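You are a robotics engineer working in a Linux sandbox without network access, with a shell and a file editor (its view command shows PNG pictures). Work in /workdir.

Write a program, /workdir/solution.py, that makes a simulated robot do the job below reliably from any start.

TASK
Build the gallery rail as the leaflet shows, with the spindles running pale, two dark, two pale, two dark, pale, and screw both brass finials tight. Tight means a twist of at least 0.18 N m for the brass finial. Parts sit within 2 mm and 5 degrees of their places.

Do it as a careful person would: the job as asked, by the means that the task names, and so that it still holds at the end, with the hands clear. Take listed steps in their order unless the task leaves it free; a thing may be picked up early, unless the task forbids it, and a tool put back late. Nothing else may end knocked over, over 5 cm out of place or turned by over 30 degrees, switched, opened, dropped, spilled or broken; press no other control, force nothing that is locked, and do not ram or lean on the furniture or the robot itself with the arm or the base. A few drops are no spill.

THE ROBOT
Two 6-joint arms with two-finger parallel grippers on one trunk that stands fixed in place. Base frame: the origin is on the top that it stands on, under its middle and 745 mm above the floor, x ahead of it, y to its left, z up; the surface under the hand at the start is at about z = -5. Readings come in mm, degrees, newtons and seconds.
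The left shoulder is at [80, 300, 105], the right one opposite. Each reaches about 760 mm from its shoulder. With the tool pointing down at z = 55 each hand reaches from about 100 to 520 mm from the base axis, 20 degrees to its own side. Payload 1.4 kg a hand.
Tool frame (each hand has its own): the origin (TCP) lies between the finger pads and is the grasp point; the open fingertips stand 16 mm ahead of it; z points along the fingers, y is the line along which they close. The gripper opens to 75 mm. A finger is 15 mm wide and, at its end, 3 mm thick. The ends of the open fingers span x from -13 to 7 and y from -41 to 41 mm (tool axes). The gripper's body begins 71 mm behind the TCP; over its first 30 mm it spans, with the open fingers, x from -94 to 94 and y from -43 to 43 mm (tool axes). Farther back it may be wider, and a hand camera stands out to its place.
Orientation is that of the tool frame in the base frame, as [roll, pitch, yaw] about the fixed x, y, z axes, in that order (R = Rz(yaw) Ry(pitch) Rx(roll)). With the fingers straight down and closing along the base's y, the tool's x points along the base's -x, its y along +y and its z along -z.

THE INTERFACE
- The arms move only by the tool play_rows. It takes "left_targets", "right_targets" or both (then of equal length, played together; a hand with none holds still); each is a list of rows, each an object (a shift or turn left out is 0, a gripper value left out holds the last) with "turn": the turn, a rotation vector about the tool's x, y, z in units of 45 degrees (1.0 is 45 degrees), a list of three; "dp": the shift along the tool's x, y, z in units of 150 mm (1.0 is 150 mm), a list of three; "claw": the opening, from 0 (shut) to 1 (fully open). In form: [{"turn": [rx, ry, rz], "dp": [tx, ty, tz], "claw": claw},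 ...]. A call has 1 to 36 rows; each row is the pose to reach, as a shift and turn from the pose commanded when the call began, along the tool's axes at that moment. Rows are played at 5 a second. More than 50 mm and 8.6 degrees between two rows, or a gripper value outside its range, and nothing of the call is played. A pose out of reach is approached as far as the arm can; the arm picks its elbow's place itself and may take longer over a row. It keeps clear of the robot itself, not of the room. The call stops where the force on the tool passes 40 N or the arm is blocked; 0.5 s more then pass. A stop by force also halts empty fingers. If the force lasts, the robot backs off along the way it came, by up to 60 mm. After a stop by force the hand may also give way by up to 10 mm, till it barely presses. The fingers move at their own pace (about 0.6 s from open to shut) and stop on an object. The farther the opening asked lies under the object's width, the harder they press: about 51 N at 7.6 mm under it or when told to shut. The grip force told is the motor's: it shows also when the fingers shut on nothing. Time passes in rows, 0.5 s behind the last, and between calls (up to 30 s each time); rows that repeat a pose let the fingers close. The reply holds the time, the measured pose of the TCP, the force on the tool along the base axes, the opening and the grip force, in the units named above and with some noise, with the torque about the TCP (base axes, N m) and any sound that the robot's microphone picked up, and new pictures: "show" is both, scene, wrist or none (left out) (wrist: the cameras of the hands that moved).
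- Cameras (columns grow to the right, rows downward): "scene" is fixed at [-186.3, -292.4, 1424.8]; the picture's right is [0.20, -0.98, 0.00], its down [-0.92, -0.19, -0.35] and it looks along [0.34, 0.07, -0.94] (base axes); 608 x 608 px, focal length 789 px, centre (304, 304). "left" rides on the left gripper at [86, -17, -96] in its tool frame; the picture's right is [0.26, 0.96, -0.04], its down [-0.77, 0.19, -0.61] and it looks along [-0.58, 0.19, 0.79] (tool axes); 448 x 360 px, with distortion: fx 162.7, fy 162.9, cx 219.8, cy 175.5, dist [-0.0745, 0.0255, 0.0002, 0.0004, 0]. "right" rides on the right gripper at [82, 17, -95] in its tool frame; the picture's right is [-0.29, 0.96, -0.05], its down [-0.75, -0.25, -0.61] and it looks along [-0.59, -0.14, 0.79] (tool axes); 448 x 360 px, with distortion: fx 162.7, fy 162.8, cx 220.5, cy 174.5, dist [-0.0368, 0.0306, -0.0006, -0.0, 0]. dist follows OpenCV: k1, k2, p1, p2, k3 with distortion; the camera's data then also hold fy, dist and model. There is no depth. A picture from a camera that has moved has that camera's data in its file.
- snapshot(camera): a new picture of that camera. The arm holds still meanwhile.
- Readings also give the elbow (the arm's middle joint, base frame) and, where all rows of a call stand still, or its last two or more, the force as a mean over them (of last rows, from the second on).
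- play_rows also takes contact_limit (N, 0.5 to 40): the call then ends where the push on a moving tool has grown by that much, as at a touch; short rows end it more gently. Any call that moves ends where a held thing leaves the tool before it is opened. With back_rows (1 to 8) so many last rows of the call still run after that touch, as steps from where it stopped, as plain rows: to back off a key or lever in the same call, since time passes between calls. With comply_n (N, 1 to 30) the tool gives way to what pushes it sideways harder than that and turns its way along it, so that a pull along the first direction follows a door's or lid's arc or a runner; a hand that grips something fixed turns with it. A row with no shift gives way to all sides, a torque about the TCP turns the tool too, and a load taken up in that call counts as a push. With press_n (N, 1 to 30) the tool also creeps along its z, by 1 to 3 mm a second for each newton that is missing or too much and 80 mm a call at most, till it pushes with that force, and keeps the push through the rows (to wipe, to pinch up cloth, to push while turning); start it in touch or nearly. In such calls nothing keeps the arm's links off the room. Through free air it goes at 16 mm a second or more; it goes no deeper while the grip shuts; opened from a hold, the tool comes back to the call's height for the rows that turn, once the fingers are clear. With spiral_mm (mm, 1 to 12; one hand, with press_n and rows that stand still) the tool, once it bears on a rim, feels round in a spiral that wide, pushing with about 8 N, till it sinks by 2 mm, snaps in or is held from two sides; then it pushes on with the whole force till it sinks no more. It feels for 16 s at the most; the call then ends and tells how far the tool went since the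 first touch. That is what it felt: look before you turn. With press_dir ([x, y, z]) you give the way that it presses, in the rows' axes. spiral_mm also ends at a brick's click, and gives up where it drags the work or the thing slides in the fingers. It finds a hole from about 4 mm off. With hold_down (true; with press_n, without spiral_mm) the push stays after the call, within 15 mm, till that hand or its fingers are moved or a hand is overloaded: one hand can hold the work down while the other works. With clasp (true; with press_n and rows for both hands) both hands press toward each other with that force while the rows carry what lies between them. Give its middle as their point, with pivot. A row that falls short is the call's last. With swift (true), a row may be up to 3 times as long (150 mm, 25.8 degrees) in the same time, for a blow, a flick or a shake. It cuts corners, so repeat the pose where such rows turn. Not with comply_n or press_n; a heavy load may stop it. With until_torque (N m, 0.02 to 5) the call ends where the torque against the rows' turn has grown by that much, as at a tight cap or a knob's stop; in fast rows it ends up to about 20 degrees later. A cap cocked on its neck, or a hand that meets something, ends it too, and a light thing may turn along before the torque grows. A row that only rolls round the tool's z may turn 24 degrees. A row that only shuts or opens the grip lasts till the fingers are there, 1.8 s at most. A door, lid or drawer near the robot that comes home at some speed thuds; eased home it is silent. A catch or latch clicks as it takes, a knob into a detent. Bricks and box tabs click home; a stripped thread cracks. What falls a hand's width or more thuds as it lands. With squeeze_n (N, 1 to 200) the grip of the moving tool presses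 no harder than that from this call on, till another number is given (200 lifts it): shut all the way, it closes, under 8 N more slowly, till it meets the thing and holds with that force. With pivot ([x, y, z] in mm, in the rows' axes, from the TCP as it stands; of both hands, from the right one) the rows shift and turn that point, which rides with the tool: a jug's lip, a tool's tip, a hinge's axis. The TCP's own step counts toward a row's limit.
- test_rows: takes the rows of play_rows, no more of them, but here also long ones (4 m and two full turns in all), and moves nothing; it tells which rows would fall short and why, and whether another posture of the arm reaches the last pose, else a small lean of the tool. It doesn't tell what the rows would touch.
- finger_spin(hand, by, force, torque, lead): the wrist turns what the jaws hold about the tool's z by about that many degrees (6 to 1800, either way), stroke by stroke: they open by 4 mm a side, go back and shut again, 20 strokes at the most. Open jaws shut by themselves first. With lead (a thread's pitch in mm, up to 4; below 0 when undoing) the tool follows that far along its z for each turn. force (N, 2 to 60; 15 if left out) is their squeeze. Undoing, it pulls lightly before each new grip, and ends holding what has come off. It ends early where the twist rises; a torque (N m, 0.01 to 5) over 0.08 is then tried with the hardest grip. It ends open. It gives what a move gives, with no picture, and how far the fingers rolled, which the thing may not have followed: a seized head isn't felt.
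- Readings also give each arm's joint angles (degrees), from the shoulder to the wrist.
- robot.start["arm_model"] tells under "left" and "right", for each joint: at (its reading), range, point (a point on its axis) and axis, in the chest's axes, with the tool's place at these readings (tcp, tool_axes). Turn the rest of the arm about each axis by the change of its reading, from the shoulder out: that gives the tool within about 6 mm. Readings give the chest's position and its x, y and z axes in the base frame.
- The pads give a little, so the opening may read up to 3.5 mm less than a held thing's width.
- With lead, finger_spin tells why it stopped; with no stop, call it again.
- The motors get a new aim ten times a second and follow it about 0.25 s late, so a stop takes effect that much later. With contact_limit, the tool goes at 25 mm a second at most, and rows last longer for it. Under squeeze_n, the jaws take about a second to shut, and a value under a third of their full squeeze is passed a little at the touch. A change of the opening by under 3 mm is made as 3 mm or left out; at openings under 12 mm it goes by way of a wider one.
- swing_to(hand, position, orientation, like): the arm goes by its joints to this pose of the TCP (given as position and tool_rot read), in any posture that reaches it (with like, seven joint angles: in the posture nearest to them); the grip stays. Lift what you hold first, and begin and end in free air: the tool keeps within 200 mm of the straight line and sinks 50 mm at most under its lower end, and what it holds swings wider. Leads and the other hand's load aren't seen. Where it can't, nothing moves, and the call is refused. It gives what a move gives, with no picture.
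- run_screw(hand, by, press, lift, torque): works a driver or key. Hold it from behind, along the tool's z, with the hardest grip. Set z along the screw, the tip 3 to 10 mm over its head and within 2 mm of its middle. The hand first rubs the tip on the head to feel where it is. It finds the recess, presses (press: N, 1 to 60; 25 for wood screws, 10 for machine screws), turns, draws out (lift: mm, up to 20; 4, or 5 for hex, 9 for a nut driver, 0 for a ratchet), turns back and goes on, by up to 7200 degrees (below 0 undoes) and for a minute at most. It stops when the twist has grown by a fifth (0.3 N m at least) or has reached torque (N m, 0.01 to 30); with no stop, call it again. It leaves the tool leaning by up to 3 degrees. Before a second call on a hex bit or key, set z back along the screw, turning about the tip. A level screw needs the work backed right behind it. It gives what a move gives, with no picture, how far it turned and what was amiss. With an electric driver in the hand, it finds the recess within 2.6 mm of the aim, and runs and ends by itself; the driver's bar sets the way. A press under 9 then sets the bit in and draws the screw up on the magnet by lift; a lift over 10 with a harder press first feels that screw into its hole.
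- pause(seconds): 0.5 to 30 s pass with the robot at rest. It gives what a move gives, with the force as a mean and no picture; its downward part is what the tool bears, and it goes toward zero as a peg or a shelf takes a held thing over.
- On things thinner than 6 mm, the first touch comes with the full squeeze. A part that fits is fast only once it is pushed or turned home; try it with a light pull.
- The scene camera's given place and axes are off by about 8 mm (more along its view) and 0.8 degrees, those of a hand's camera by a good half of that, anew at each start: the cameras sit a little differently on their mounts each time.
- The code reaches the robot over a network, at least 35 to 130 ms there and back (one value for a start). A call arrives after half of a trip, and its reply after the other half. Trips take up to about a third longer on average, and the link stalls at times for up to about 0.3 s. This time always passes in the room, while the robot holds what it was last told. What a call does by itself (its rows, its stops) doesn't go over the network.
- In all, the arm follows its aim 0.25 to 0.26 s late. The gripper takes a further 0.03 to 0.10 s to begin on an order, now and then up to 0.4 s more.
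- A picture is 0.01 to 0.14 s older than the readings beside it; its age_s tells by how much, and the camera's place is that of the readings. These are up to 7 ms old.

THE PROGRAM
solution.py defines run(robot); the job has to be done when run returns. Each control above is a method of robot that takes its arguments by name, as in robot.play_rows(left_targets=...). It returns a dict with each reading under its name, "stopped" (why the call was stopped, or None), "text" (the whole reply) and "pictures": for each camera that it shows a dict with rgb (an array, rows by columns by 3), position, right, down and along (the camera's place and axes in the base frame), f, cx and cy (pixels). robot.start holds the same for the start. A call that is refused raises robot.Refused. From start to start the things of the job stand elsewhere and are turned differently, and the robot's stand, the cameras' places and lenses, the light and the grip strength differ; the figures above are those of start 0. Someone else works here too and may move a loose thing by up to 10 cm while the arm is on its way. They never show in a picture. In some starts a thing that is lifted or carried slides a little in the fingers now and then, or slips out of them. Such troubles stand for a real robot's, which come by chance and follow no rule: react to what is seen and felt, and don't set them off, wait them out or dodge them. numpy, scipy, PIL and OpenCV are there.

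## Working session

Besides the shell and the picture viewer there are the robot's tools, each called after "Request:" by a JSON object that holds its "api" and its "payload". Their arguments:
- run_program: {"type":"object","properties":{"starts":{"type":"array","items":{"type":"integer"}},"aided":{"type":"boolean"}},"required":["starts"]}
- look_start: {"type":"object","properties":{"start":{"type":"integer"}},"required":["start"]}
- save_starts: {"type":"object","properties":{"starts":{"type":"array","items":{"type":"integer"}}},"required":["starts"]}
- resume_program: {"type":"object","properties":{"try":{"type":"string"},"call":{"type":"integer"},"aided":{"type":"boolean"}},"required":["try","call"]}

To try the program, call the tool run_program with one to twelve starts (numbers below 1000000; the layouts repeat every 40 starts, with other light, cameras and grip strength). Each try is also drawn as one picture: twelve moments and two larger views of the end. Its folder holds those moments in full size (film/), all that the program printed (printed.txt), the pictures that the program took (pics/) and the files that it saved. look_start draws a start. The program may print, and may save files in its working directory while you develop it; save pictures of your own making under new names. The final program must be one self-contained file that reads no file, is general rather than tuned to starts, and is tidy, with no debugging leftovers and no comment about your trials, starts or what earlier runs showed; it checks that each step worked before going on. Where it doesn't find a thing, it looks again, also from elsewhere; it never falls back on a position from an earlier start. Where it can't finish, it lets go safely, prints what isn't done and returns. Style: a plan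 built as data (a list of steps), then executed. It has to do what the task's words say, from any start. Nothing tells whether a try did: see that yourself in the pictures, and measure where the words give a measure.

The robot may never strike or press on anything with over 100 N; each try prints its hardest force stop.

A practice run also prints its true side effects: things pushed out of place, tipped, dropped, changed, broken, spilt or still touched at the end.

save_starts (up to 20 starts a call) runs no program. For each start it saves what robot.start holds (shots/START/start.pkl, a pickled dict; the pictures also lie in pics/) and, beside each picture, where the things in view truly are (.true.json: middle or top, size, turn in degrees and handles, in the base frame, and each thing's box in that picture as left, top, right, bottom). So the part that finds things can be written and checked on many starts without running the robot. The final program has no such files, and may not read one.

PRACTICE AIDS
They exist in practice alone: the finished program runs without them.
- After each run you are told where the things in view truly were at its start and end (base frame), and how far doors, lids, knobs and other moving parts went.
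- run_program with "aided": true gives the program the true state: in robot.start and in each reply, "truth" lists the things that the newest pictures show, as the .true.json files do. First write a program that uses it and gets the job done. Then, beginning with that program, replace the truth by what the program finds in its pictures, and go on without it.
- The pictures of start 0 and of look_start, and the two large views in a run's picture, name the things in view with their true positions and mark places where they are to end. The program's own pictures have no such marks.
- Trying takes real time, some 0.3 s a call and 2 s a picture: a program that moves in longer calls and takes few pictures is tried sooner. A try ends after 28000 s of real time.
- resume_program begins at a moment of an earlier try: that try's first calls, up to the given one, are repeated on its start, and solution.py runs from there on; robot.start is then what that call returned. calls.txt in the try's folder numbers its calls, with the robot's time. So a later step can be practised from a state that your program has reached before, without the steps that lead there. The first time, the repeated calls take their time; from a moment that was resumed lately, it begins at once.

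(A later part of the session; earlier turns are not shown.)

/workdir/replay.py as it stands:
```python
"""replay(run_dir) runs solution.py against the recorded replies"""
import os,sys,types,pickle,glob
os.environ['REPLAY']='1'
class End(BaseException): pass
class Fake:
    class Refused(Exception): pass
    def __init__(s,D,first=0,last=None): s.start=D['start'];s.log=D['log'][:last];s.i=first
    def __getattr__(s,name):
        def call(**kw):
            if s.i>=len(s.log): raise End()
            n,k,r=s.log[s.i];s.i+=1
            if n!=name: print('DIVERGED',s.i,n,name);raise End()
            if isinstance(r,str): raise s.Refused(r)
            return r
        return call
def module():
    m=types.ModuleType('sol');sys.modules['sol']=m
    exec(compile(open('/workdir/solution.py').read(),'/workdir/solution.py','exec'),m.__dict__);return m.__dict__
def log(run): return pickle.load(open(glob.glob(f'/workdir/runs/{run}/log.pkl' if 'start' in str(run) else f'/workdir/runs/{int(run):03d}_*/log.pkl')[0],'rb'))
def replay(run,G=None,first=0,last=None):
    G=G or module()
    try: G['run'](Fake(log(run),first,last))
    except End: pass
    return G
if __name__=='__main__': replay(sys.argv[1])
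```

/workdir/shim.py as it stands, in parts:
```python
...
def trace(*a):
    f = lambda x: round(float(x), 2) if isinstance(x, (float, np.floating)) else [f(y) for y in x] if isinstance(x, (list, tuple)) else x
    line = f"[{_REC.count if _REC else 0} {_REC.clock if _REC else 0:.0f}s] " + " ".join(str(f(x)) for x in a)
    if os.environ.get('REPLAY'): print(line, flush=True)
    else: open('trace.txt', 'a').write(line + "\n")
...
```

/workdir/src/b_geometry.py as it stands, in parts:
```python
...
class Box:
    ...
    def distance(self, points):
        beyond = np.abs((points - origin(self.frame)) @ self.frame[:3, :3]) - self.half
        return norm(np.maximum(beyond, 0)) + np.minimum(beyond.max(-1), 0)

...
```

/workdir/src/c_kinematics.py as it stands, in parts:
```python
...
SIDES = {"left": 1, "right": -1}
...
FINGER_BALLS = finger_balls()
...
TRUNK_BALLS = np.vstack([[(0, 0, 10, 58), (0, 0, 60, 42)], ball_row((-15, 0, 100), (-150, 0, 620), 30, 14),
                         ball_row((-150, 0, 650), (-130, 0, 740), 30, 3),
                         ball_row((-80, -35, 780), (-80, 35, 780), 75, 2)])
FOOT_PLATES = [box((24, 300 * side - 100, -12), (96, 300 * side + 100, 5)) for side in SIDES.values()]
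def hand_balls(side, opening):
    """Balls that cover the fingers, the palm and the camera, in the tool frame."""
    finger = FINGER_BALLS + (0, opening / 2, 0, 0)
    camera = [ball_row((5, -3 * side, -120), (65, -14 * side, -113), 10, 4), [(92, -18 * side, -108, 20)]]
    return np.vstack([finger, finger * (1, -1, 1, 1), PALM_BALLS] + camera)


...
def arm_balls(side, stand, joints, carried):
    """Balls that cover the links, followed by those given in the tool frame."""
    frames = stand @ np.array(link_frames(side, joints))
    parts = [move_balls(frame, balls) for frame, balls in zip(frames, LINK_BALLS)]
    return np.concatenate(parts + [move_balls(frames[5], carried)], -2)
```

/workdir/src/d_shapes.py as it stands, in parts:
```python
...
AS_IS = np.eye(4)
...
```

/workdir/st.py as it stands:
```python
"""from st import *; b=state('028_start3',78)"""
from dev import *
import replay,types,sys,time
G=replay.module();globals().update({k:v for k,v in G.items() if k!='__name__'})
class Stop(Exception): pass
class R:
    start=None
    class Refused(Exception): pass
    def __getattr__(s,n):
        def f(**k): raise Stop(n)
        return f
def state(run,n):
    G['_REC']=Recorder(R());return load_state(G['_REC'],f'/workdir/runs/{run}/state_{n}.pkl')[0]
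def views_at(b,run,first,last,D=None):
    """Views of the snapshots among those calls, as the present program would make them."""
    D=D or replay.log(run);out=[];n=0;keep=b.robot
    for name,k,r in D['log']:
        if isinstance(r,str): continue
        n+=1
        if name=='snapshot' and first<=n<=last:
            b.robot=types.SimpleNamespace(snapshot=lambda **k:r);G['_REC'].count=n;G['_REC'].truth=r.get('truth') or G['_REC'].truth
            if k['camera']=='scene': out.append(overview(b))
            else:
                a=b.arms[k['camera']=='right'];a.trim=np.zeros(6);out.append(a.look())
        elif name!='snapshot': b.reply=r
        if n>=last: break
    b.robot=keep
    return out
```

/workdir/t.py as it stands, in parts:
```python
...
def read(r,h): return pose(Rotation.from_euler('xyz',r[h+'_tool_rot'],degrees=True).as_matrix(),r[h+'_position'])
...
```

View /workdir/runs/049_start121/film.png

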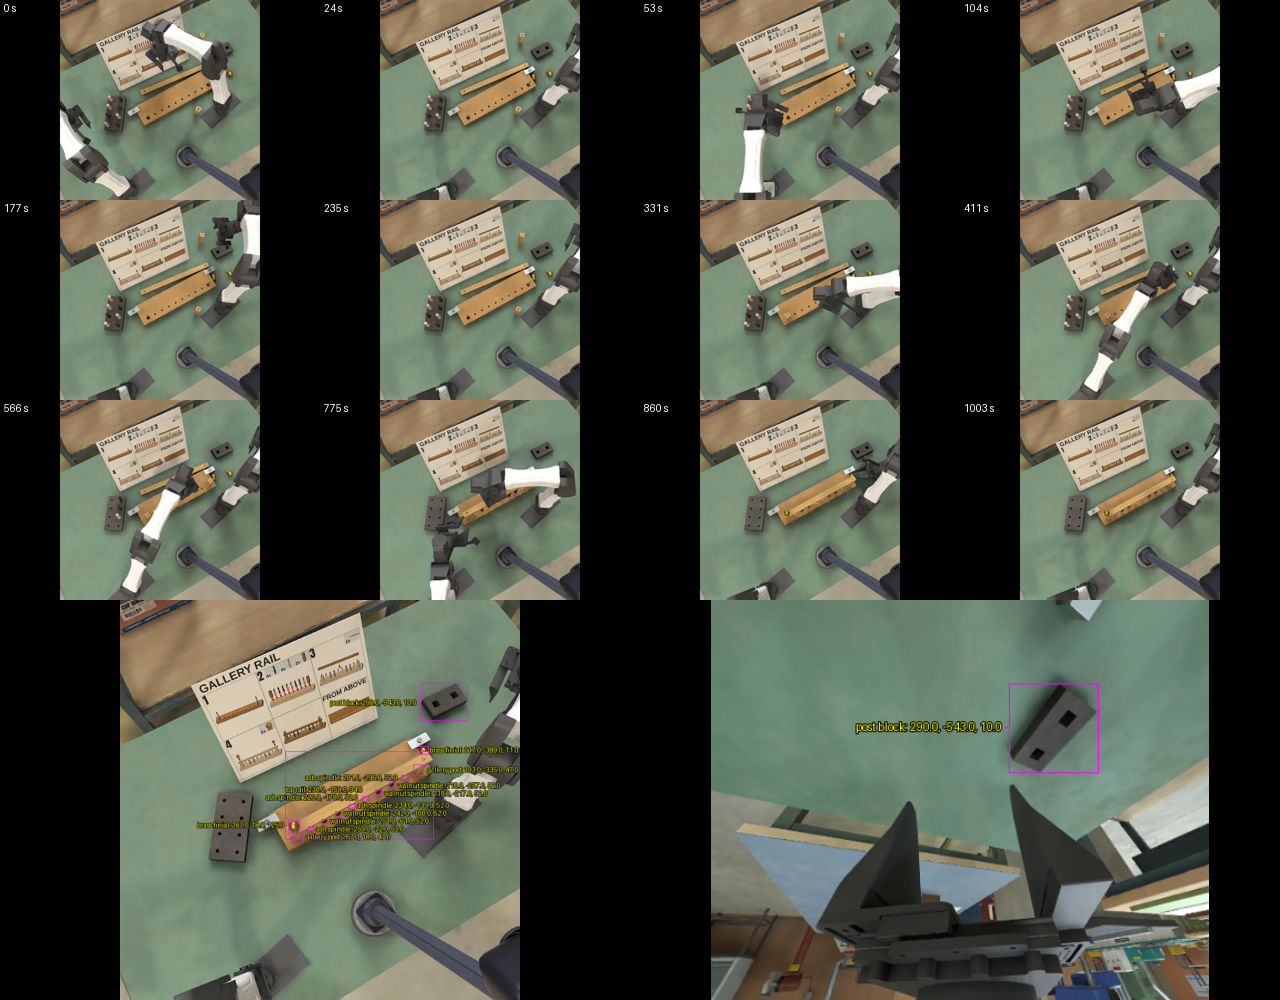

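```bash
cd /workdir && ./tr 050_start122 58 90 "STATE|route|gripped|improv|sight|hunted|found" 120; echo; ./tr 050_start121 60 135 "STATE|route|gripped|improv|sight|hunted|found|REPLY" 130
```

```text
60 found post [354.81 -390.85 29.8] 1.0 T[-4. 11.8 0.1]0
64 found post [400.45 -556.49 29.9] 1.0 T[2. 15. 0.]0
68 found finial [684.87 -619.55 4.4] 0.0 T[-5.7 20. 0.6]90
68 STATE find the parts 277
72 STATE tell the pale spindles from the dark ones 277
72 improvised finial right 0.14
74 sight finial 0 0.0 [0. 0. 0. 0. 0. 0.]
75 STATE TROUBLE the finial does not show where it was 299
83 found finial [664.62 -668.47 4.4] 0.0 T[-2.8 21.7 -0.5]90
83 hunted finial [23.22 -47.11 0.] T[-2.8 21.7 -0.5]90
83 improvised finial right -1.04
83 STATE TROUBLE the right hand cannot get there with the finial 299
83 improvised finial right -0.77
83 STATE TROUBLE the right hand cannot get there with the finial 299
83 improvised finial right -2.05
83 STATE TROUBLE the right hand cannot get there with the finial 321
83 improvised finial right -0.24
83 STATE TROUBLE the right hand cannot get there with the finial 321
83 improvised finial right -0.03
83 STATE TROUBLE the right hand cannot get there with the finial 321
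83 improvised finial right -0.78
83 STATE TROUBLE the right hand cannot get there with the finial 323

60 found finial [215.52 -393.73 11.7] 0.0 T[1.7 -7.3 -0.8]90
64 found finial [171.77 -473.13 11.8] 0.0 T[2.9 -5.3 -0.9]90
68 found post [423.9 -486.33 37.54] 1.0 T[8.4 -8.5 -1.5]0
68 STATE find the parts 270
73 STATE tell the pale spindles from the dark ones 270
73 improvised finial right 1.01
76 sight finial 34 0.76 [-0.01 0.2 1.3 -1.7 0.3 0.8]
78 sight finial 71 0.79 [-0.02 -0.3 -0.0 -1.2 0.6 0.5]
79 REPLY right hand out of reach, approached as far as the arm can: row 2 (row 2: the arm would meet the robot's body; short by 7.
81 STATE TROUBLE the hand met something on its way to the finial 316
90 found finial [214.36 -392.14 11.8] 0.0 T[3. -5.9 -0.9]90
90 hunted finial [-1.58 -0.87 -1.4] T[3. -5.9 -0.9]90
90 improvised finial right 1.87
92 sight finial 8 1.0 [0.01 -0.02 0.5 1.8 -0.6 0.4]
94 sight finial 15 1.0 [-0.01 -0.02 0.2 -0.2 0.6 -0.1]
98 gripped 26.3 [0.38 0.05 -0.4 0.1 0.4 0.0] T[2.3 -7.2 -1.1]90
107 sight finial 42 0.95 [0.51 0.0 -12.8 3. -0.2 -0.0]
107 STATE lay the finials within reach 337
107 route post 2.72 left 2 direct
110 sight post 69 0.82 [-0.34 -0. 3.6 1.3 0.9 0.2]
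112 sight post 147 0.81 [0.67 0.0 -2.6 0.6 0.3 0.6]
113 REPLY left hand out of reach, approached as far as the arm can: row 3 (row 3: the arm would meet the robot's body; short by 4.
114 REPLY left hand out of reach, approached as far as the arm can: row 1 (row 1: the arm would meet the robot's body; short by 8.
115 REPLY left hand out of reach, approached as far as the arm can: row 1 (row 1: the arm would meet the robot's body; short by 6.
117 STATE TROUBLE the hand met something on its way to the post 337
125 found post [133.71 -190.71 37.3] 1.0 T[0.2 -4.8 -1.4]0
125 hunted post [-0.44 1.38 -0.8] T[0.2 -4.8 -1.4]0
125 route post 2.06 right 2 direct
128 sight post 76 1.0 [-0.08 -0.09 -0.1 -2.5 4.2 -1.2]
130 sight post 161 1.0 [-0.06 -0.3 -0.17 -1.3 0.3 -0.2]
132 gripped 23.3 [-0.16 -0.16 -0.0 0.3 -0.2 -1.0] T[2. -9.2 0.2]0
```

```bash
cd /workdir && cat > t47.py <<'E'
from st import *
import glob,re
for f in sorted(glob.glob('runs/0[345]*/trace.txt')):
    T=open(f).read();ms=list(re.finditer(r'\[(\d+) \d+s\] REPLY (\w+) hand.*(robot\'s body|other arm|itself)',T))
    if not ms: continue
    run=f.split('/')[1]
    try: D=replay.log(run)
    except Exception: continue
    L=[x for x in D['log'] if not isinstance(x[2],str)];last=-9
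    for m in ms:
        c=int(m[1])
        if c-last<4 or c>len(L): continue
        last=c;r=L[c-1][2];s=m[2];side=SIDES[s];o='left' if s=='right' else 'right'
        q=np.delete(r[s+'_joint angles'],2);hb=hand_balls(side,r[s+'_gripper_width'])
        B=arm_balls(side,AS_IS,q,hb);O=arm_balls(-side,AS_IS,np.delete(r[o+'_joint angles'],2),hand_balls(-side,r[o+'_gripper_width']));H=B[-len(hb):]
        def gap(A,C):
            d=cdist(A[:,:3],C[:,:3])-A[:,3:]-C[:,3];i,j=np.unravel_index(d.argmin(),d.shape);return f'{d.min():.0f}({i},{j})'
        pl=[(p.distance(H[:,:3])-H[:,3]).min() for p in FOOT_PLATES]
        print(run,c,s[0],np.round(r[s+'_position']),np.round(q),'trunk',gap(B[3:],TRUNK_BALLS),'own',gap(H,B[:9]),'other',gap(B,O),'plate',round(min(pl)),'low',round((H[:,2]-H[:,3]).min()))
print(len(hb),len(FINGER_BALLS),len(B))
E
python t47.py 2>&1 | sed -E 's/ +/ /g; s/\. / /g' | tail -30; grep -E "^\[79 " runs/050_start121/trace.txt | cut -c1-400
```

```text
033_start1 79 l [ 123 -200 75.] [84 33 76 39 97 18.] trunk 53(110,1) own 212(90,8) other 32(88,3) plate 55 low 57
033_start32 497 r [ 198 -364 33.] [-62 -12 144 64 72 84.] trunk 210(5,8) own 33(72,2) other 483(8,8) plate 52 low 12
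034_start1 74 r [ 174 -410 54.] [-78 -26 146 61 44 -73.] trunk 150(5,7) own 22(96,2) other 414(8,8) plate 45 low 32
034_start1 106 l [ 118 -195 76.] [84 31 79 38 98 20.] trunk 47(110,1) own 213(90,8) other 37(88,3) plate 56 low 58
034_start21 485 l [ 145 -215 41.] [ 80 34 85 26 79 -43.] trunk 108(7,6) own 222(90,8) other 37(50,2) plate 30 low 19
036_start29 515 r [ 185 -232 26.] [ 65 2 138 70 104 -86.] trunk 113(13,1) own 44(34,2) other 313(15,2) plate 48 low 3
036_start29 530 r [ 183 -232 27.] [ 65 3 138 71 104 -86.] trunk 113(13,1) own 43(34,2) other 312(15,2) plate 49 low 3
036_start29 545 r [ 181 -231 26.] [ 66 3 138 71 104 -85.] trunk 109(13,1) own 43(34,2) other 309(15,2) plate 47 low 3
042_start41 88 r [ 197 -408 68.] [-72 -22 141 69 71 103.] trunk 167(5,8) own 22(71,2) other 437(8,8) plate 85 low 47
042_start41 108 l [ 120 -195 76.] [84 32 78 39 98 18.] trunk 48(110,1) own 212(90,8) other 36(88,3) plate 56 low 58
042_start41 168 l [ 122 -197 78.] [82 48 47 67 93 18.] trunk 76(110,3) own 148(96,8) other 24(88,3) plate 58 low 60
050_start121 79 r [ 206 -406 35.] [-76 -6 143 63 63 99.] trunk 240(5,8) own 33(76,2) other 500(8,8) plate 51 low 10
050_start121 113 l [ 119 -199 78.] [84 32 78 38 99 20.] trunk 51(110,1) own 212(90,8) other 35(88,3) plate 58 low 61
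050_start121 173 l [ 122 -197 73.] [82 50 45 68 93 18.] trunk 77(110,3) own 145(96,8) other 25(88,3) plate 51 low 54
97 38 114
[79 210s] REPLY right hand out of reach, approached as far as the arm can: row 2 (row 2: the arm would meet the robot's body; short by 7.0 mm and 0.0 degrees)
```

```bash
cd /workdir && ls && wc -l src/*.py && cat src/l_skills.py
```

```text
build.py
cal1.pkl
cal1.py
cal2.pkl
cal2.py
cal3.py
cal4.py
cal5.py
ck.py
cl.py
db.pkl
db0.pkl
dev.py
drops.pkl
drops.py
ed.py
exp
fin.pkl
fin1.py
fin2.py
fin3.py
fin4.py
fin5.py
fin_res.pkl
final_049.py
fins.pkl
fins.py
finstat.py
lint.py
lst.py
mkdb.py
mkdb2.py
mkfits.py
mkresume.py
pics
plantest.py
posts.pkl
posts.py
rails.pkl
rails.py
replay.py
rod1.py
runs
rv.py
rv2.py
seated.pkl
sh1.py
shim.py
shots
sm
solution.py
spins.pkl
spins.py
src
src_026
src_035
src_036
src_042
src_047
src_048
st.py
start0
t.py
t10.py
t11.py
t12.py
t13.py
t14.py
t15.py
t16.py
t17.py
t18.py
t19.py
t2.py
t20.py
t21.py
t22.py
t23.py
t24.py
t25.py
t26.py
t27.py
t28.py
t29.py
t3.py
t30.py
t31.py
t32.py
t33.py
t34.py
t35.py
t36.py
t37.py
t38.py
t39.py
t4.py
t40.py
t41.py
t42.py
t43.py
t44.py
t45.py
t46.py
t47.py
t5.py
t6.py
t7.py
t8.py
t9.py
tl.py
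tr
v
    20 src/a_head.py
   153 src/b_geometry.py
   124 src/c_kinematics.py
    33 src/cam0.py
   169 src/d_shapes.py
   316 src/e_views.py
   112 src/f_calibration.py
    30 src/fit0.py
    99 src/g_paths.py
   284 src/h_arm.py
   317 src/i_survey.py
   210 src/j_routes.py
   157 src/k_sight.py
    34 src/kin0.py
   193 src/l_skills.py
   108 src/m_screwing.py
   231 src/n_recovery.py
   126 src/o_plan.py
  2716 total

# ----------------------------------------------------------------------------- taking and putting

PECKS = np.vstack([np.zeros((4, 3)), 1.4 * circle(4), 2.4 * circle(8)[1::2]])
SWIVELS = np.diff(np.vstack([np.zeros((3, 3)), 7 * circle(4), 0 * X, 13 * circle(4), 0 * X]), axis=0)


def best_tool(arm, thing, site, grip):
    """The tool pose that suits the arm best among those for this hold."""
    costs = np.min([access(arm, thing, site, grip[None], leeway)[:, 0] + 3 * leeway for leeway in (0, 2, 4)], 0)
    if not np.isfinite(costs.min()):
        raise Trouble(f"the {arm.name} hand cannot get there with the {thing.shape.name}")
    tools = site.frame @ thing.shape.twins @ grip
    return tools[(costs + effort(arm.joints, arm.posture(tools)) / 600).argmin()]


def widest_opening(arm, thing, tool):
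    """How far the fingers may open around the thing without touching its neighbours."""
    postures = arm.true(arm.posture(tool @ shift(np.linspace(0, -STAND_OFF, 5)[:, None] * UP)))
    openings = span(thing.shape, inverse(thing.frame) @ tool) + np.array([24, 19, 15, FINGER_PLAY])
    gaps = [arm.room(opening, without=[thing]).clearance(postures).min() for opening in openings]
    return openings[np.argmax(np.minimum(gaps, 6) + 4 * np.minimum(gaps, 0) + openings / 5)]


def back_off(arm, opening, distance=STAND_OFF):
    arm.relax()
    arm.held = None
    arm.fingers(opening)
    arm.line(arm.tool() @ shift(-distance * UP), 0.3, partly=True)


def take(arm, thing, grip, exact):
    """Grips a thing with this hold and lifts it clear."""
    bench, site, name = arm.bench, site_of(thing), thing.shape.name
    tool = best_tool(arm, thing, site, grip)
    opening, grip, views = widest_opening(arm, thing, tool), inverse(thing.frame) @ tool, []
    arm.travel(arm.posture(tool @ shift(-STAND_OFF * UP)), opening)
    thing.doubtful = True
    for distance in (22, 0):
        views.append(arm.look())
        if not (thing.stray or sight_resting(bench, views, thing)):
            arm.line(tool @ shift(-STAND_OFF * UP), partly=True)
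            raise Trouble(f"the {name} does not show where it was")
        tool, views[-1].slack = thing.frame @ grip, 2.0
        arm.line(tool @ shift(-distance * UP), 0.25, contact_limit=10)
    if arm.short_of(tool) < 12:
        arm.settle(tool, 1.0, 2)
    if arm.short_of(tool) > 6:
        back_off(arm, opening)
        raise Trouble(f"the hand met something on its way to the {name}")
    arm.fingers(0)
    trace("gripped", arm.opening, difference(tool, arm.tool()), true_place(bench, thing.shape, thing.frame))  # dev
    excess = arm.opening - span(thing.shape, grip)
    if arm.opening < thing.shape.size.min() / 2 or excess > 10 or exact and not -4 < excess < 3:
        back_off(arm, opening)
        raise Trouble(f"the fingers did not close squarely on the {name}")
    arm.grip = arm.first_grip = slid(arm.tool(), tool) @ inverse(squared(thing.shape, grip))
    arm.held = thing
    bench.things.remove(thing)
    arm.line(shift(site.rise * UP) @ arm.tool(), 0.25, partly=True)


def above(arm, seat):
    return height(arm.held.shape, arm.load_frame(), seat)


def beside(arm, seat):
    """How far the worse end of the held thing is to the side of its place in a seat."""
    tips = HANDLING[arm.held.shape].tips
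    return norm((place(arm.load_frame(), tips) - place(seat, tips))[:, :2]).max()


def aim(arm, frame, tries=4):
    """Brings the held thing to a pose, by eye."""
    for _ in range(tries):
        arm.line(frame @ inverse(arm.grip), 0.25)
        sight_held(arm)
        trace("aim", beside(arm, frame), rotation_vector(arm.load_frame() @ inverse(frame)))  # dev
        if beside(arm, frame) < (0.9 if arm.held.shape is RAIL else 0.7):
            return


def size_up(arm, seat, site, watched):
    """Holds the thing over its seat and sees how it sits in the fingers, if need be with the other hand's help."""
    arm.line(shift(site.rise * UP) @ seat @ inverse(arm.grip), 0.25, partly=True)
    if watched or not sight_held(arm, afresh=True):
        watch(arm, seat, site.mouths[0])
        if not sight_held(arm, afresh=True):
            raise Trouble(f"the {arm.held.shape.name} does not show in the fingers as it should")
    posture = arm.posture(seat @ inverse(arm.grip))
    if not in_range(posture, -6) or arm.room().clearance(arm.true(posture[None])) < -6:
        raise Trouble(f"the {arm.held.shape.name} has slid too far in the fingers")


def swivel(arm, angles):
    """Takes the held finial to be turned along and across the pads; pictures do not show that well."""
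    pivot = shift(place(arm.first_grip, [BARREL])[0])
    tilt = pose(rotation(angles[0] * Y + angles[1] * np.cross(Y, arm.first_grip[:3, 2])))
    arm.grip = arm.first_grip = pivot @ tilt @ inverse(pivot) @ arm.first_grip


def start_thread(arm, seat):
    """Turns a finial a little on its rod and pulls at it lightly: it only stays down if the thread has caught."""
    arm.line(shift(-5 * UP) @ seat @ turn(UP, -18) @ inverse(seat) @ arm.tool(), 0.3, partly=True)
    arm.relax()
    arm.line(shift(28 * UP) @ arm.tool(), 0.15, partly=True, contact_limit=20)


def enter(arm, seat, site):
    """Gets the held thing started in its hole or on its rod, by pecking at the spot."""
    shape, mouth = arm.held.shape, site.mouths[0]
    for number, offset in enumerate(PECKS * (0.3 if shape is FINIAL else 1)):
        if shape is FINIAL:
            swivel(arm, SWIVELS[number])
        size_up(arm, seat, site, number in {SPINDLE: (2, 5, 9), FINIAL: (0, 1, 6, 11)}.get(shape, (0, 2, 5, 9)))
        aim(arm, shift(offset + (mouth + HOVER) * UP) @ seat, 6 if shape is RAIL else 4)
        arm.sink(above(arm, seat) - mouth + min(16, 2.2 * mouth), 9)
        if shape is FINIAL:
            start_thread(arm, seat)
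        shows = sight_held(arm)
        trace("PECK", number, above(arm, seat) - mouth, arm.reading("contact_force"))  # dev
        depth = -2 if shape is FINIAL else min(8, mouth / 2)
        if shows and beside(arm, seat) < 5 and above(arm, seat) < mouth - depth:
            return
        arm.relax()
    raise Trouble(f"the {shape.name} does not find its way in")


def press_home(arm, seat):
    """Takes a thing that has entered down to its seat, stirring it if it catches, and harder if it has stuck before."""
    if above(arm, seat) > 40:
        arm.line(shift(24 * UP) @ seat @ inverse(arm.grip), 0.1, contact_limit=12)
        aim(arm, shift(22 * UP) @ seat, 3)
        if beside(arm, seat) > 7:
            raise Trouble(f"the {arm.held.shape.name} has gone down beside its rod")
    for force, stir in ((12, 0), (12, 3), (26, 4))[:2 + arm.held.misfits]:
        arm.sink(above(arm, seat) + 1.3 * force - 4, force, stir)
        shows = sight_held(arm)
        trace("PRESS", force, above(arm, seat), arm.reading("contact_force"))  # dev
        if above(arm, seat) < HOME or not shows:
            return
        arm.relax()


def put(arm, site):
    """Carries the held thing to a site, lets go of it there, and looks whether it stays."""
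    bench, thing = arm.bench, arm.held
    seat = best_tool(arm, thing, site, inverse(arm.grip)) @ arm.grip
    arm.travel(arm.posture(shift(site.rise * UP) @ seat @ inverse(arm.grip)))
    if site.mouths:
        enter(arm, seat, site)
        if thing.shape is not FINIAL:
            press_home(arm, seat)
    else:
        arm.line(shift(8 * UP) @ seat @ inverse(arm.grip), 0.25)
        arm.sink(above(arm, seat) + 6, 9)
    thing.frame = arm.load_frame()
    bench.things.append(thing)
    back_off(arm, arm.opening + FINGER_PLAY + 2)
    if site.mouths:
        stays = sight_seated(bench, pictures_of_work(arm), thing, seat) and thing.frame is seat
    else:
        stays = sight_resting(bench, [arm.look()], thing)
    if not stays:
        thing.misfits += 1
        raise Trouble(f"the {thing.shape.name} does not show where it was put")
    thing.doubtful = False


def carry(arm, thing, grip, site):
    take(arm, thing, grip, exact=bool(site.mouths))
    put(arm, site)


def free_up(bench, thing):
    """Moves a thing that lies too awkwardly for the usual holds to a free place, with an improvised one."""
    if thing.stray or (options(bench, thing, site_of(thing)) + thing.wear).min() > AWKWARD:
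        spare, grip, arm = max((improvise(arm, thing) + (arm,) for arm in bench.arms), key=lambda each: each[0])
        trace("improvised", thing.shape.name, arm.name, spare)  # dev
        if spare > -3:
            take(arm, thing, grip, exact=False)
            set_down(hand_over(arm) if thing.shape is RAIL and grip[2, 2] > -0.5 else arm)


def bring(bench, thing, goal):
    """Takes a thing to a site, by way of other places where one grip does not do."""
    free_up(bench, thing)
    for _ in range(4):
        arm, grip, site = route(bench, thing, options(bench, thing, site_of(thing)), goal)
        carry(arm, thing, grip, site)
        if site is goal:
            return
    raise Trouble(f"the {thing.shape.name} gets no nearer to its place")
```

```bash
cd /workdir && cat src/j_routes.py src/o_plan.py
```

```text
# ----------------------------------------------------------------------------- choosing grips

STAND_OFF, FINGER_PLAY = 50.0, 11.0
REGRIP, AWKWARD = 8.0, 18.0                         # costs: of taking a thing anew, and of a hold that hardly works
VARIATION = np.array([12, 12, 14, 2.5, 3, 1])       # how far a hold may be varied where nothing else will do


def hold(spot, lean, short=0.0, skew=(0, 0, 0)):
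    """The tool's frame in a thing's; a negative lean brings the camera toward its foot, for a good view."""
    return shift(spot) @ pose(rotation(skew)) @ TOOL_DOWN @ turn(Y, lean) @ shift(-short * UP)


def leaning_cost(lean):
    return abs(lean + 15) / (10 if lean > 0 else 20)


class Handling:
    """The holds for a kind of thing, with their costs; rough ones only serve to fetch it nearer."""

    def __init__(self, width, exact, rough, tips=((0, 0, 0),)):
        self.width, self.tips = width, np.array(tips)
        self.holds, self.costs = map(np.array, zip(*exact, *rough))
        self.rough = np.arange(len(self.holds)) >= len(exact)


BARREL, MAKESHIFT = 22 * UP, 8
HANDLING = {
    SPINDLE: Handling(12.5, [(hold(66 * UP, lean), leaning_cost(lean)) for lean in (-45, -30, -15, 0, 12)]
                      + [(hold(66 * UP, lean, 11), 6) for lean in (-62, 48)],
                      [(hold(36 * UP, lean, 12), 2) for lean in (-130, -110, -90, 50, 70, 90)]),
    POST: Handling(23.5, [(hold(58 * UP, lean, 3), leaning_cost(lean)) for lean in (-60, -45, -30, -15, 0, 15, 30)]
                   + [(hold(60 * UP, lean, 8), 5) for lean in (-62, 48)]
                   + [(hold(38 * UP, lean), MAKESHIFT) for lean in range(-32, 20, 8)]
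                   + [(hold(64 * UP, lean, 11), MAKESHIFT) for lean in range(-64, -48, 2)],
                   [(hold(42 * UP, lean, 8), 2) for lean in (-130, -110, -90, 50, 70, 90)]
                   + [(hold(30 * UP, 118, 8), 4)]
                   + [(hold(55 * UP, lean, 0, skew * UP), MAKESHIFT) for lean in (-60, -40) for skew in (-20, 20)]),
    RAIL: Handling(25.4, [(hold((along, 0, 19), lean), abs(along) / 5 + abs(lean) / 10)
                          for along in (0, -25, 25) for lean in (-25, -12, 0, 12)],
                   [(hold((0, 0, 8), 0, 13, skew * X), MAKESHIFT + abs(skew) / 2) for skew in (-14, -7, 7, 14)]
                   + [(inverse(stance) @ hold((along, 0, 19), lean), 2 * AWKWARD) for stance in FALLEN[RAIL].stances
                      for along in (-20, 20) for lean in (-25, 0)], RODS),
    FINIAL: Handling(25.0, [(hold(BARREL, lean, 8), 1 if lean < -30 else 0) for lean in (-74, -62, -20, 0, 20, 47, 58)],
                     [(hold(BARREL, lean, 8), 0) for lean in (-133, -110, -90, 72, 90, 110)]
                     + [(hold(BARREL, lean + side, 12, skew * X), MAKESHIFT + abs(skew) / 5)
                        for side in (-90, 90) for lean in range(-48, 49, 12) for skew in range(-90, 90, 15)]),
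}


@dataclass
class Site:
    """Where a thing rests, and at which heights above that it has to find its way into or onto something."""
    frame: np.ndarray
    mouths: tuple = ()

    @property
    def rise(self):
        return max([SPINDLE_TENON, *self.mouths]) + 13


SEATS = {
    SPINDLE: [Site(shift(hole - SPINDLE_TENON * UP), (SPINDLE_TENON,)) for hole in HOLES],
    POST: [Site(shift(rod - POST_TENON * UP), (ROD_TOP + POST_TENON, POST_TENON)) for rod in RODS],
    RAIL: [Site(shift(POST_HEIGHT * UP), (ROD_TOP - POST_HEIGHT, TOP_TENON))],
    FINIAL: [Site(shift(rod + (ROD_TOP - LEAD_IN) * UP), (LEAD_IN,)) for rod in RODS],
}


def over(thing, seat):
    offset = origin(thing.frame) - origin(seat.frame)
    return norm(offset[:2]) < 6 and offset[2] > -10 and thing.frame[2, 2] > 0.95


def site_of(thing):
    """Where a thing is now; over one of its seats, it has to rise past that seat's mouths."""
    for seat in SEATS[thing.shape]:
        if over(thing, seat):
            return Site(thing.frame, (seat.mouths[0] + origin(seat.frame)[2] - origin(thing.frame)[2],))
    return Site(thing.frame)


def occupant(bench, shape, seat):
    """The thing that is in a seat or stuck on its way into it."""
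    return next((thing for thing in bench.all_of(shape) if over(thing, seat)), None)


def span(shape, holds):
    """How wide the thing is between the fingers in each of these holds."""
    return np.where(np.abs(holds[..., 2, 1]) > 0.6, shape.size[2], HANDLING[shape].width)


def squared(shape, grip):
    """A hold as it is once the pads lie flat on the faces of a square part."""
    closing = grip[:3, 1]
    face = np.sign(closing) * (np.abs(closing) == np.abs(closing).max()) if shape in (POST, RAIL) else closing
    return pose(rotation(np.degrees(np.cross(closing, face))) @ grip[:3, :3], origin(grip))


def strain(postures):
    """A cost for postures with joints near their ends."""
    room = np.minimum(postures - JOINT_LOW - JOINT_RESERVE, JOINT_HIGH - postures)
    return (np.maximum(1 - room / (15, 15, 25, 12, 25, 25), 0) ** 2).sum(-1) * 3


def approach(arm, tools, rise):
    """The postures at these tool poses, on the way to them, and after lifting."""
    on_the_way = [tools @ shift(-distance * UP) for distance in (STAND_OFF / 2, STAND_OFF)]
    return arm.posture(np.array([tools, *on_the_way, shift(rise * UP) @ tools]))


def access(arm, thing, site, holds, leeway=0):
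    """What it costs the arm to take or put the thing there, for each of its twins and each hold."""
    tools = site.frame @ thing.shape.twins[:, None] @ holds
    postures = approach(arm, tools, site.rise)
    reached = in_range(postures[0], 1 - leeway) & in_range(postures, -1.5 - leeway / 2).all(0)
    reached &= tools[..., 2, 2] < -0.25
    costs, widths = np.full(reached.shape, np.inf), span(thing.shape, holds)
    for width in set(widths):
        room, good = arm.room(width + FINGER_PLAY, without=[thing]), reached & (widths == width)
        hands = move_balls(tools[good], room.carried)
        good[good] = (hands[..., 2] - hands[..., 3]).min(-1) > TABLE - leeway
        if good.any():
            gaps = room.clearance(arm.true(postures[:, good].reshape(-1, 6))).reshape(len(postures), -1)
            tightness = 4 / np.maximum(gaps, 1).min(0) + 10 / np.maximum(gaps[2:], 1).min(0)
            costs[good] = np.where(gaps.min(0) > -leeway, tightness + strain(postures[:, good]).max(0), np.inf)
    return costs + np.abs(postures[0, ..., 5]) / 200


def options(bench, thing, site, chosen=True, leeway=0):
    """The least cost of each of the chosen holds for each arm."""
    handling = HANDLING[thing.shape]
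    costs = np.full((len(bench.arms), len(handling.holds)), np.inf)
    chosen = chosen & ~(handling.rough & bool(site.mouths))
    costs[:, chosen] = [access(arm, thing, site, handling.holds[chosen], leeway).min(0) for arm in bench.arms]
    return costs + handling.costs / 2


def improvise(arm, thing):
    """How much room there is at best for a variation of one of the holds, and that hold."""
    holds = (thing.shape.twins[:, None] @ HANDLING[thing.shape].holds).reshape(-1, 4, 4)
    holds = holds[(thing.frame @ holds)[:, 2, 2] < -0.25]
    widths, rise = span(thing.shape, holds), max([0, *site_of(thing).mouths]) + 10
    rooms = {width: arm.room(width + FINGER_PLAY, without=[thing]) for width in set(widths)}

    def varied(samples):
        return nudged(holds[samples[..., 0].astype(int)], np.clip(samples[..., 1:], -1, 1) * VARIATION)

    def score(samples):
        tools = thing.frame @ varied(samples)
        postures = approach(arm, tools, rise)
        steepness = np.minimum(-0.3 - tools[:, 2, 2], 0.55 - np.abs(tools[:, 2, 1]))
        spare = np.minimum(2 * joint_room(postures).min(0) + 3, 30 * steepness)
        for width, room in rooms.items():
            if (chosen := (spare > -25) & (widths[samples[:, 0].astype(int)] == width)).any():
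                gaps = room.clearance(arm.true(postures[:, chosen].reshape(-1, 6))).reshape(len(postures), -1)
                spare[chosen] = np.maximum(np.minimum(spare[chosen], gaps.min(0)), -25)
        return np.minimum(spare, 6 + spare / 10) - norm(samples[:, 1:]) ** 2 / 2

    starts = RANDOM.permutation(max(len(holds), 1000))[:2500] % len(holds)
    spread = np.append(0, np.full(6, 0.5))
    sample, spare = climb(score, RANDOM.normal(size=(len(starts), 7)) * spread + np.outer(starts, spread == 0), spread)
    return spare, varied(sample)


def table_sites(bench, thing, stances, count):
    """Free places on the table, within easy reach, where the thing can be put down."""
    spots = on_table(bench, strewn(bench, 150 * count))
    base = place(bench.calibration.board(), spots[:, :3])
    reach = np.minimum(*(norm((base - shoulder(side))[:, :2]) for side in SIDES.values()))
    spots = spots[(reach > 130) & (reach < 430) & (base[:, 0] > 140) & (np.abs(base[:, 1]) < 520)]
    frames = flat(spots) @ np.array([stances[number % len(stances)] for number in range(len(spots))])
    points = place(frames, thing.shape.balls[:, :3])
    boxes = [part for each in bench.but(thing) for part in each.boxes()]
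    boxes += [part.moved(bench.base()) for part in FOOT_PLATES]
    gaps = np.min([part.distance(points).min(-1) for part in boxes], 0)
    inside = place(bench.calibration.board(), points)[..., 0].min(-1) > 110
    return [Site(frame) for frame in frames[inside & (gaps > (35 if thing.shape is RAIL else 60))][:count]]


def detours(bench, thing, here, there):
    """First legs to places from which another grip takes the thing on, with the cost of the whole way."""
    sites = table_sites(bench, thing, thing.shape.stances[:2 if thing.shape is POST else 1], 90)
    if thing.shape is SPINDLE:
        sites += [seat for seat in SEATS[SPINDLE] if not occupant(bench, SPINDLE, seat)]
    chosen = HANDLING[thing.shape].costs < MAKESHIFT
    for costs in (here.min(0), there.min(0)):
        chosen |= costs < np.sort(costs)[4]
    middles = [options(bench, thing, site, chosen) for site in sites]
    onward = [(middle + there).min() for middle in middles]
    for site, middle, rest in zip(sites, middles, onward):
        longer = [(middle + other).min() + further + REGRIP for other, further in zip(middles, onward)]
        yield (here + middle).min() + REGRIP + min(rest, *longer), here + middle, site


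def route(bench, thing, here, goal, direct=True):
    """The first leg of the cheapest way to bring a thing to a site: arm, hold and where that leg ends."""
    here, there = here + thing.wear, options(bench, thing, goal)
    if not np.isfinite(there).any():
        there = options(bench, thing, goal, leeway=3)
    legs = [((here + there).min() if direct else np.inf, here + there, goal)]
    if legs[0][0] > REGRIP + 6:
        legs += detours(bench, thing, here, there)
    total, choices, site = min(legs, key=lambda leg: leg[0])
    if not np.isfinite(total):
        raise Trouble(f"no arm can bring the {thing.shape.name} to its place")
    arm, index = np.unravel_index(choices.argmin(), choices.shape)
    thing.wear = thing.wear + (2 * thing.wear + 3) * (choices == choices.min())
    trace("route", thing.shape.name, total, bench.arms[arm].name, index, "direct" if site is goal else origin(site.frame))  # dev
    return bench.arms[arm], HANDLING[thing.shape].holds[index], site

# ----------------------------------------------------------------------------- the plan

PATTERN = ("pale", "dark", "dark", "pale", "pale", "dark", "dark", "pale")
ATTEMPTS = 7
SETBACKS = (Trouble, ValueError)        # the latter comes of a fit or a choice that has nothing to go by


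def lay_finials_ready(bench):
    """Moves finials out from where the finished rail would bar the way to them."""
    for finial in bench.all_of(FINIAL):
        free_up(bench, finial)
        now = options(bench, finial, site_of(finial))
        with bench.imagined(added=[Thing(GALLERY, AS_IS)]):
            if options(bench, finial, site_of(finial)).min() <= now.min() + 3:
                continue
            arm, grip, site = route(bench, finial, now, SEATS[FINIAL][0], direct=False)
        carry(arm, finial, grip, site)


def fit_part(bench, shape, seat, label=""):
    """Sees to it that a part of this kind sits in the seat."""
    part = occupant(bench, shape, seat)
    if part and part.label != label:
        bring(bench, part, next(site for site in block_sites(bench) if not occupant(bench, shape, site)))
    elif part:
        if height(shape, part.frame, seat.frame) > 1:
            bring(bench, part, seat)
        return
    fitted = [occupant(bench, shape, each) for each in SEATS[shape]]
    spare = [thing for thing in bench.all_of(shape) if thing.label == label
             and (thing not in fitted or shape is SPINDLE and PATTERN[fitted.index(thing)] != label)]
    there = options(bench, spare[0], seat)
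    others = [options(bench, spare[0], each) for each, thing in zip(SEATS[shape], fitted)
              if each is not seat and not thing and shape is not SPINDLE]

    def cost(thing):
        here = options(bench, thing, site_of(thing)) + thing.wear
        ways = [min((here + goal).min(), here.min() + goal.min() + REGRIP, 99) for goal in [there] + others]
        return ways[0] - 0.9 * sum(ways[1:])

    bring(bench, min(spare, key=cost), seat)


def check_row(bench, steps):
    """Looks at posts and spindles together, and does over what is not as it should be."""
    for step in steps:
        step.action(bench, *step.arguments)
    views = tell_colours(bench)
    for thing in bench.all_of(SPINDLE):
        seat = thing.frame
        thing.doubtful = not (sight_seated(bench, views, thing, seat) and thing.frame is seat)
    recover(bench)
    for step in steps:
        step.action(bench, *step.arguments)


def clear_hands(bench):
    for arm in sorted(bench.arms, key=lambda arm: arm.watched is None):
        arm.park()


@dataclass
class Step:
    text: str
    action: Callable
    arguments: tuple = ()


def make_plan():
    ends = ("left", "right")
    rod_tops = list(zip(ends, SEATS[FINIAL]))
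    row = [Step(f"set the {end} post on its rod", fit_part, (POST, seat)) for end, seat in zip(ends, SEATS[POST])]
    row += [Step(f"stand a {colour} spindle in hole {number + 1}", fit_part, (SPINDLE, SEATS[SPINDLE][number], colour))
            for number, colour in enumerate(PATTERN)]
    return [Step("find the board", survey_board),
            Step("find the parts", survey_parts),
            Step("tell the pale spindles from the dark ones", tell_colours),
            Step("lay the finials within reach", lay_finials_ready),
            *row,
            Step("check the row", check_row, (row,)),
            Step("lay the top rail on", fit_part, (RAIL, SEATS[RAIL][0])),
            *(Step(f"put the {end} finial on its rod", fit_part, (FINIAL, seat)) for end, seat in rod_tops),
            *(Step(f"screw the {end} finial tight", tighten, (seat,)) for end, seat in rod_tops),
            Step("take the hands clear", clear_hands)]


def succeeds(bench, step):
    for _ in range(ATTEMPTS):
        try:
            recover(bench)
            step.action(bench, *step.arguments)
            save_state(bench, step.text)  # dev
            return True
        except SETBACKS as trouble:
            print(f"Trying to {step.text}: {trouble}.")
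            save_state(bench, f"TROUBLE {trouble}")  # dev
    return False


def give_up(bench):
    """Lets go of everything as gently as it can."""
    for arm in bench.arms:
        with suppress(*SETBACKS):
            if arm.held:
                set_down(arm)
        with suppress(*SETBACKS):
            if arm.held:
                arm.sink(origin(arm.tool())[2] - TABLE, 9)
                back_off(arm, arm.opening + FINGER_PLAY)
    with suppress(*SETBACKS):
        clear_hands(bench)


def execute(bench, plan):
    for number, step in enumerate(plan):
        bench.step = step.text  # dev
        if not succeeds(bench, step):
            give_up(bench)
            print("Not done: " + "; ".join(step.text for step in plan[number:]) + ".")
            return
    print("The gallery rail is built and both finials are tight.")


def run(robot):
    execute(Bench(robot), make_plan())
```

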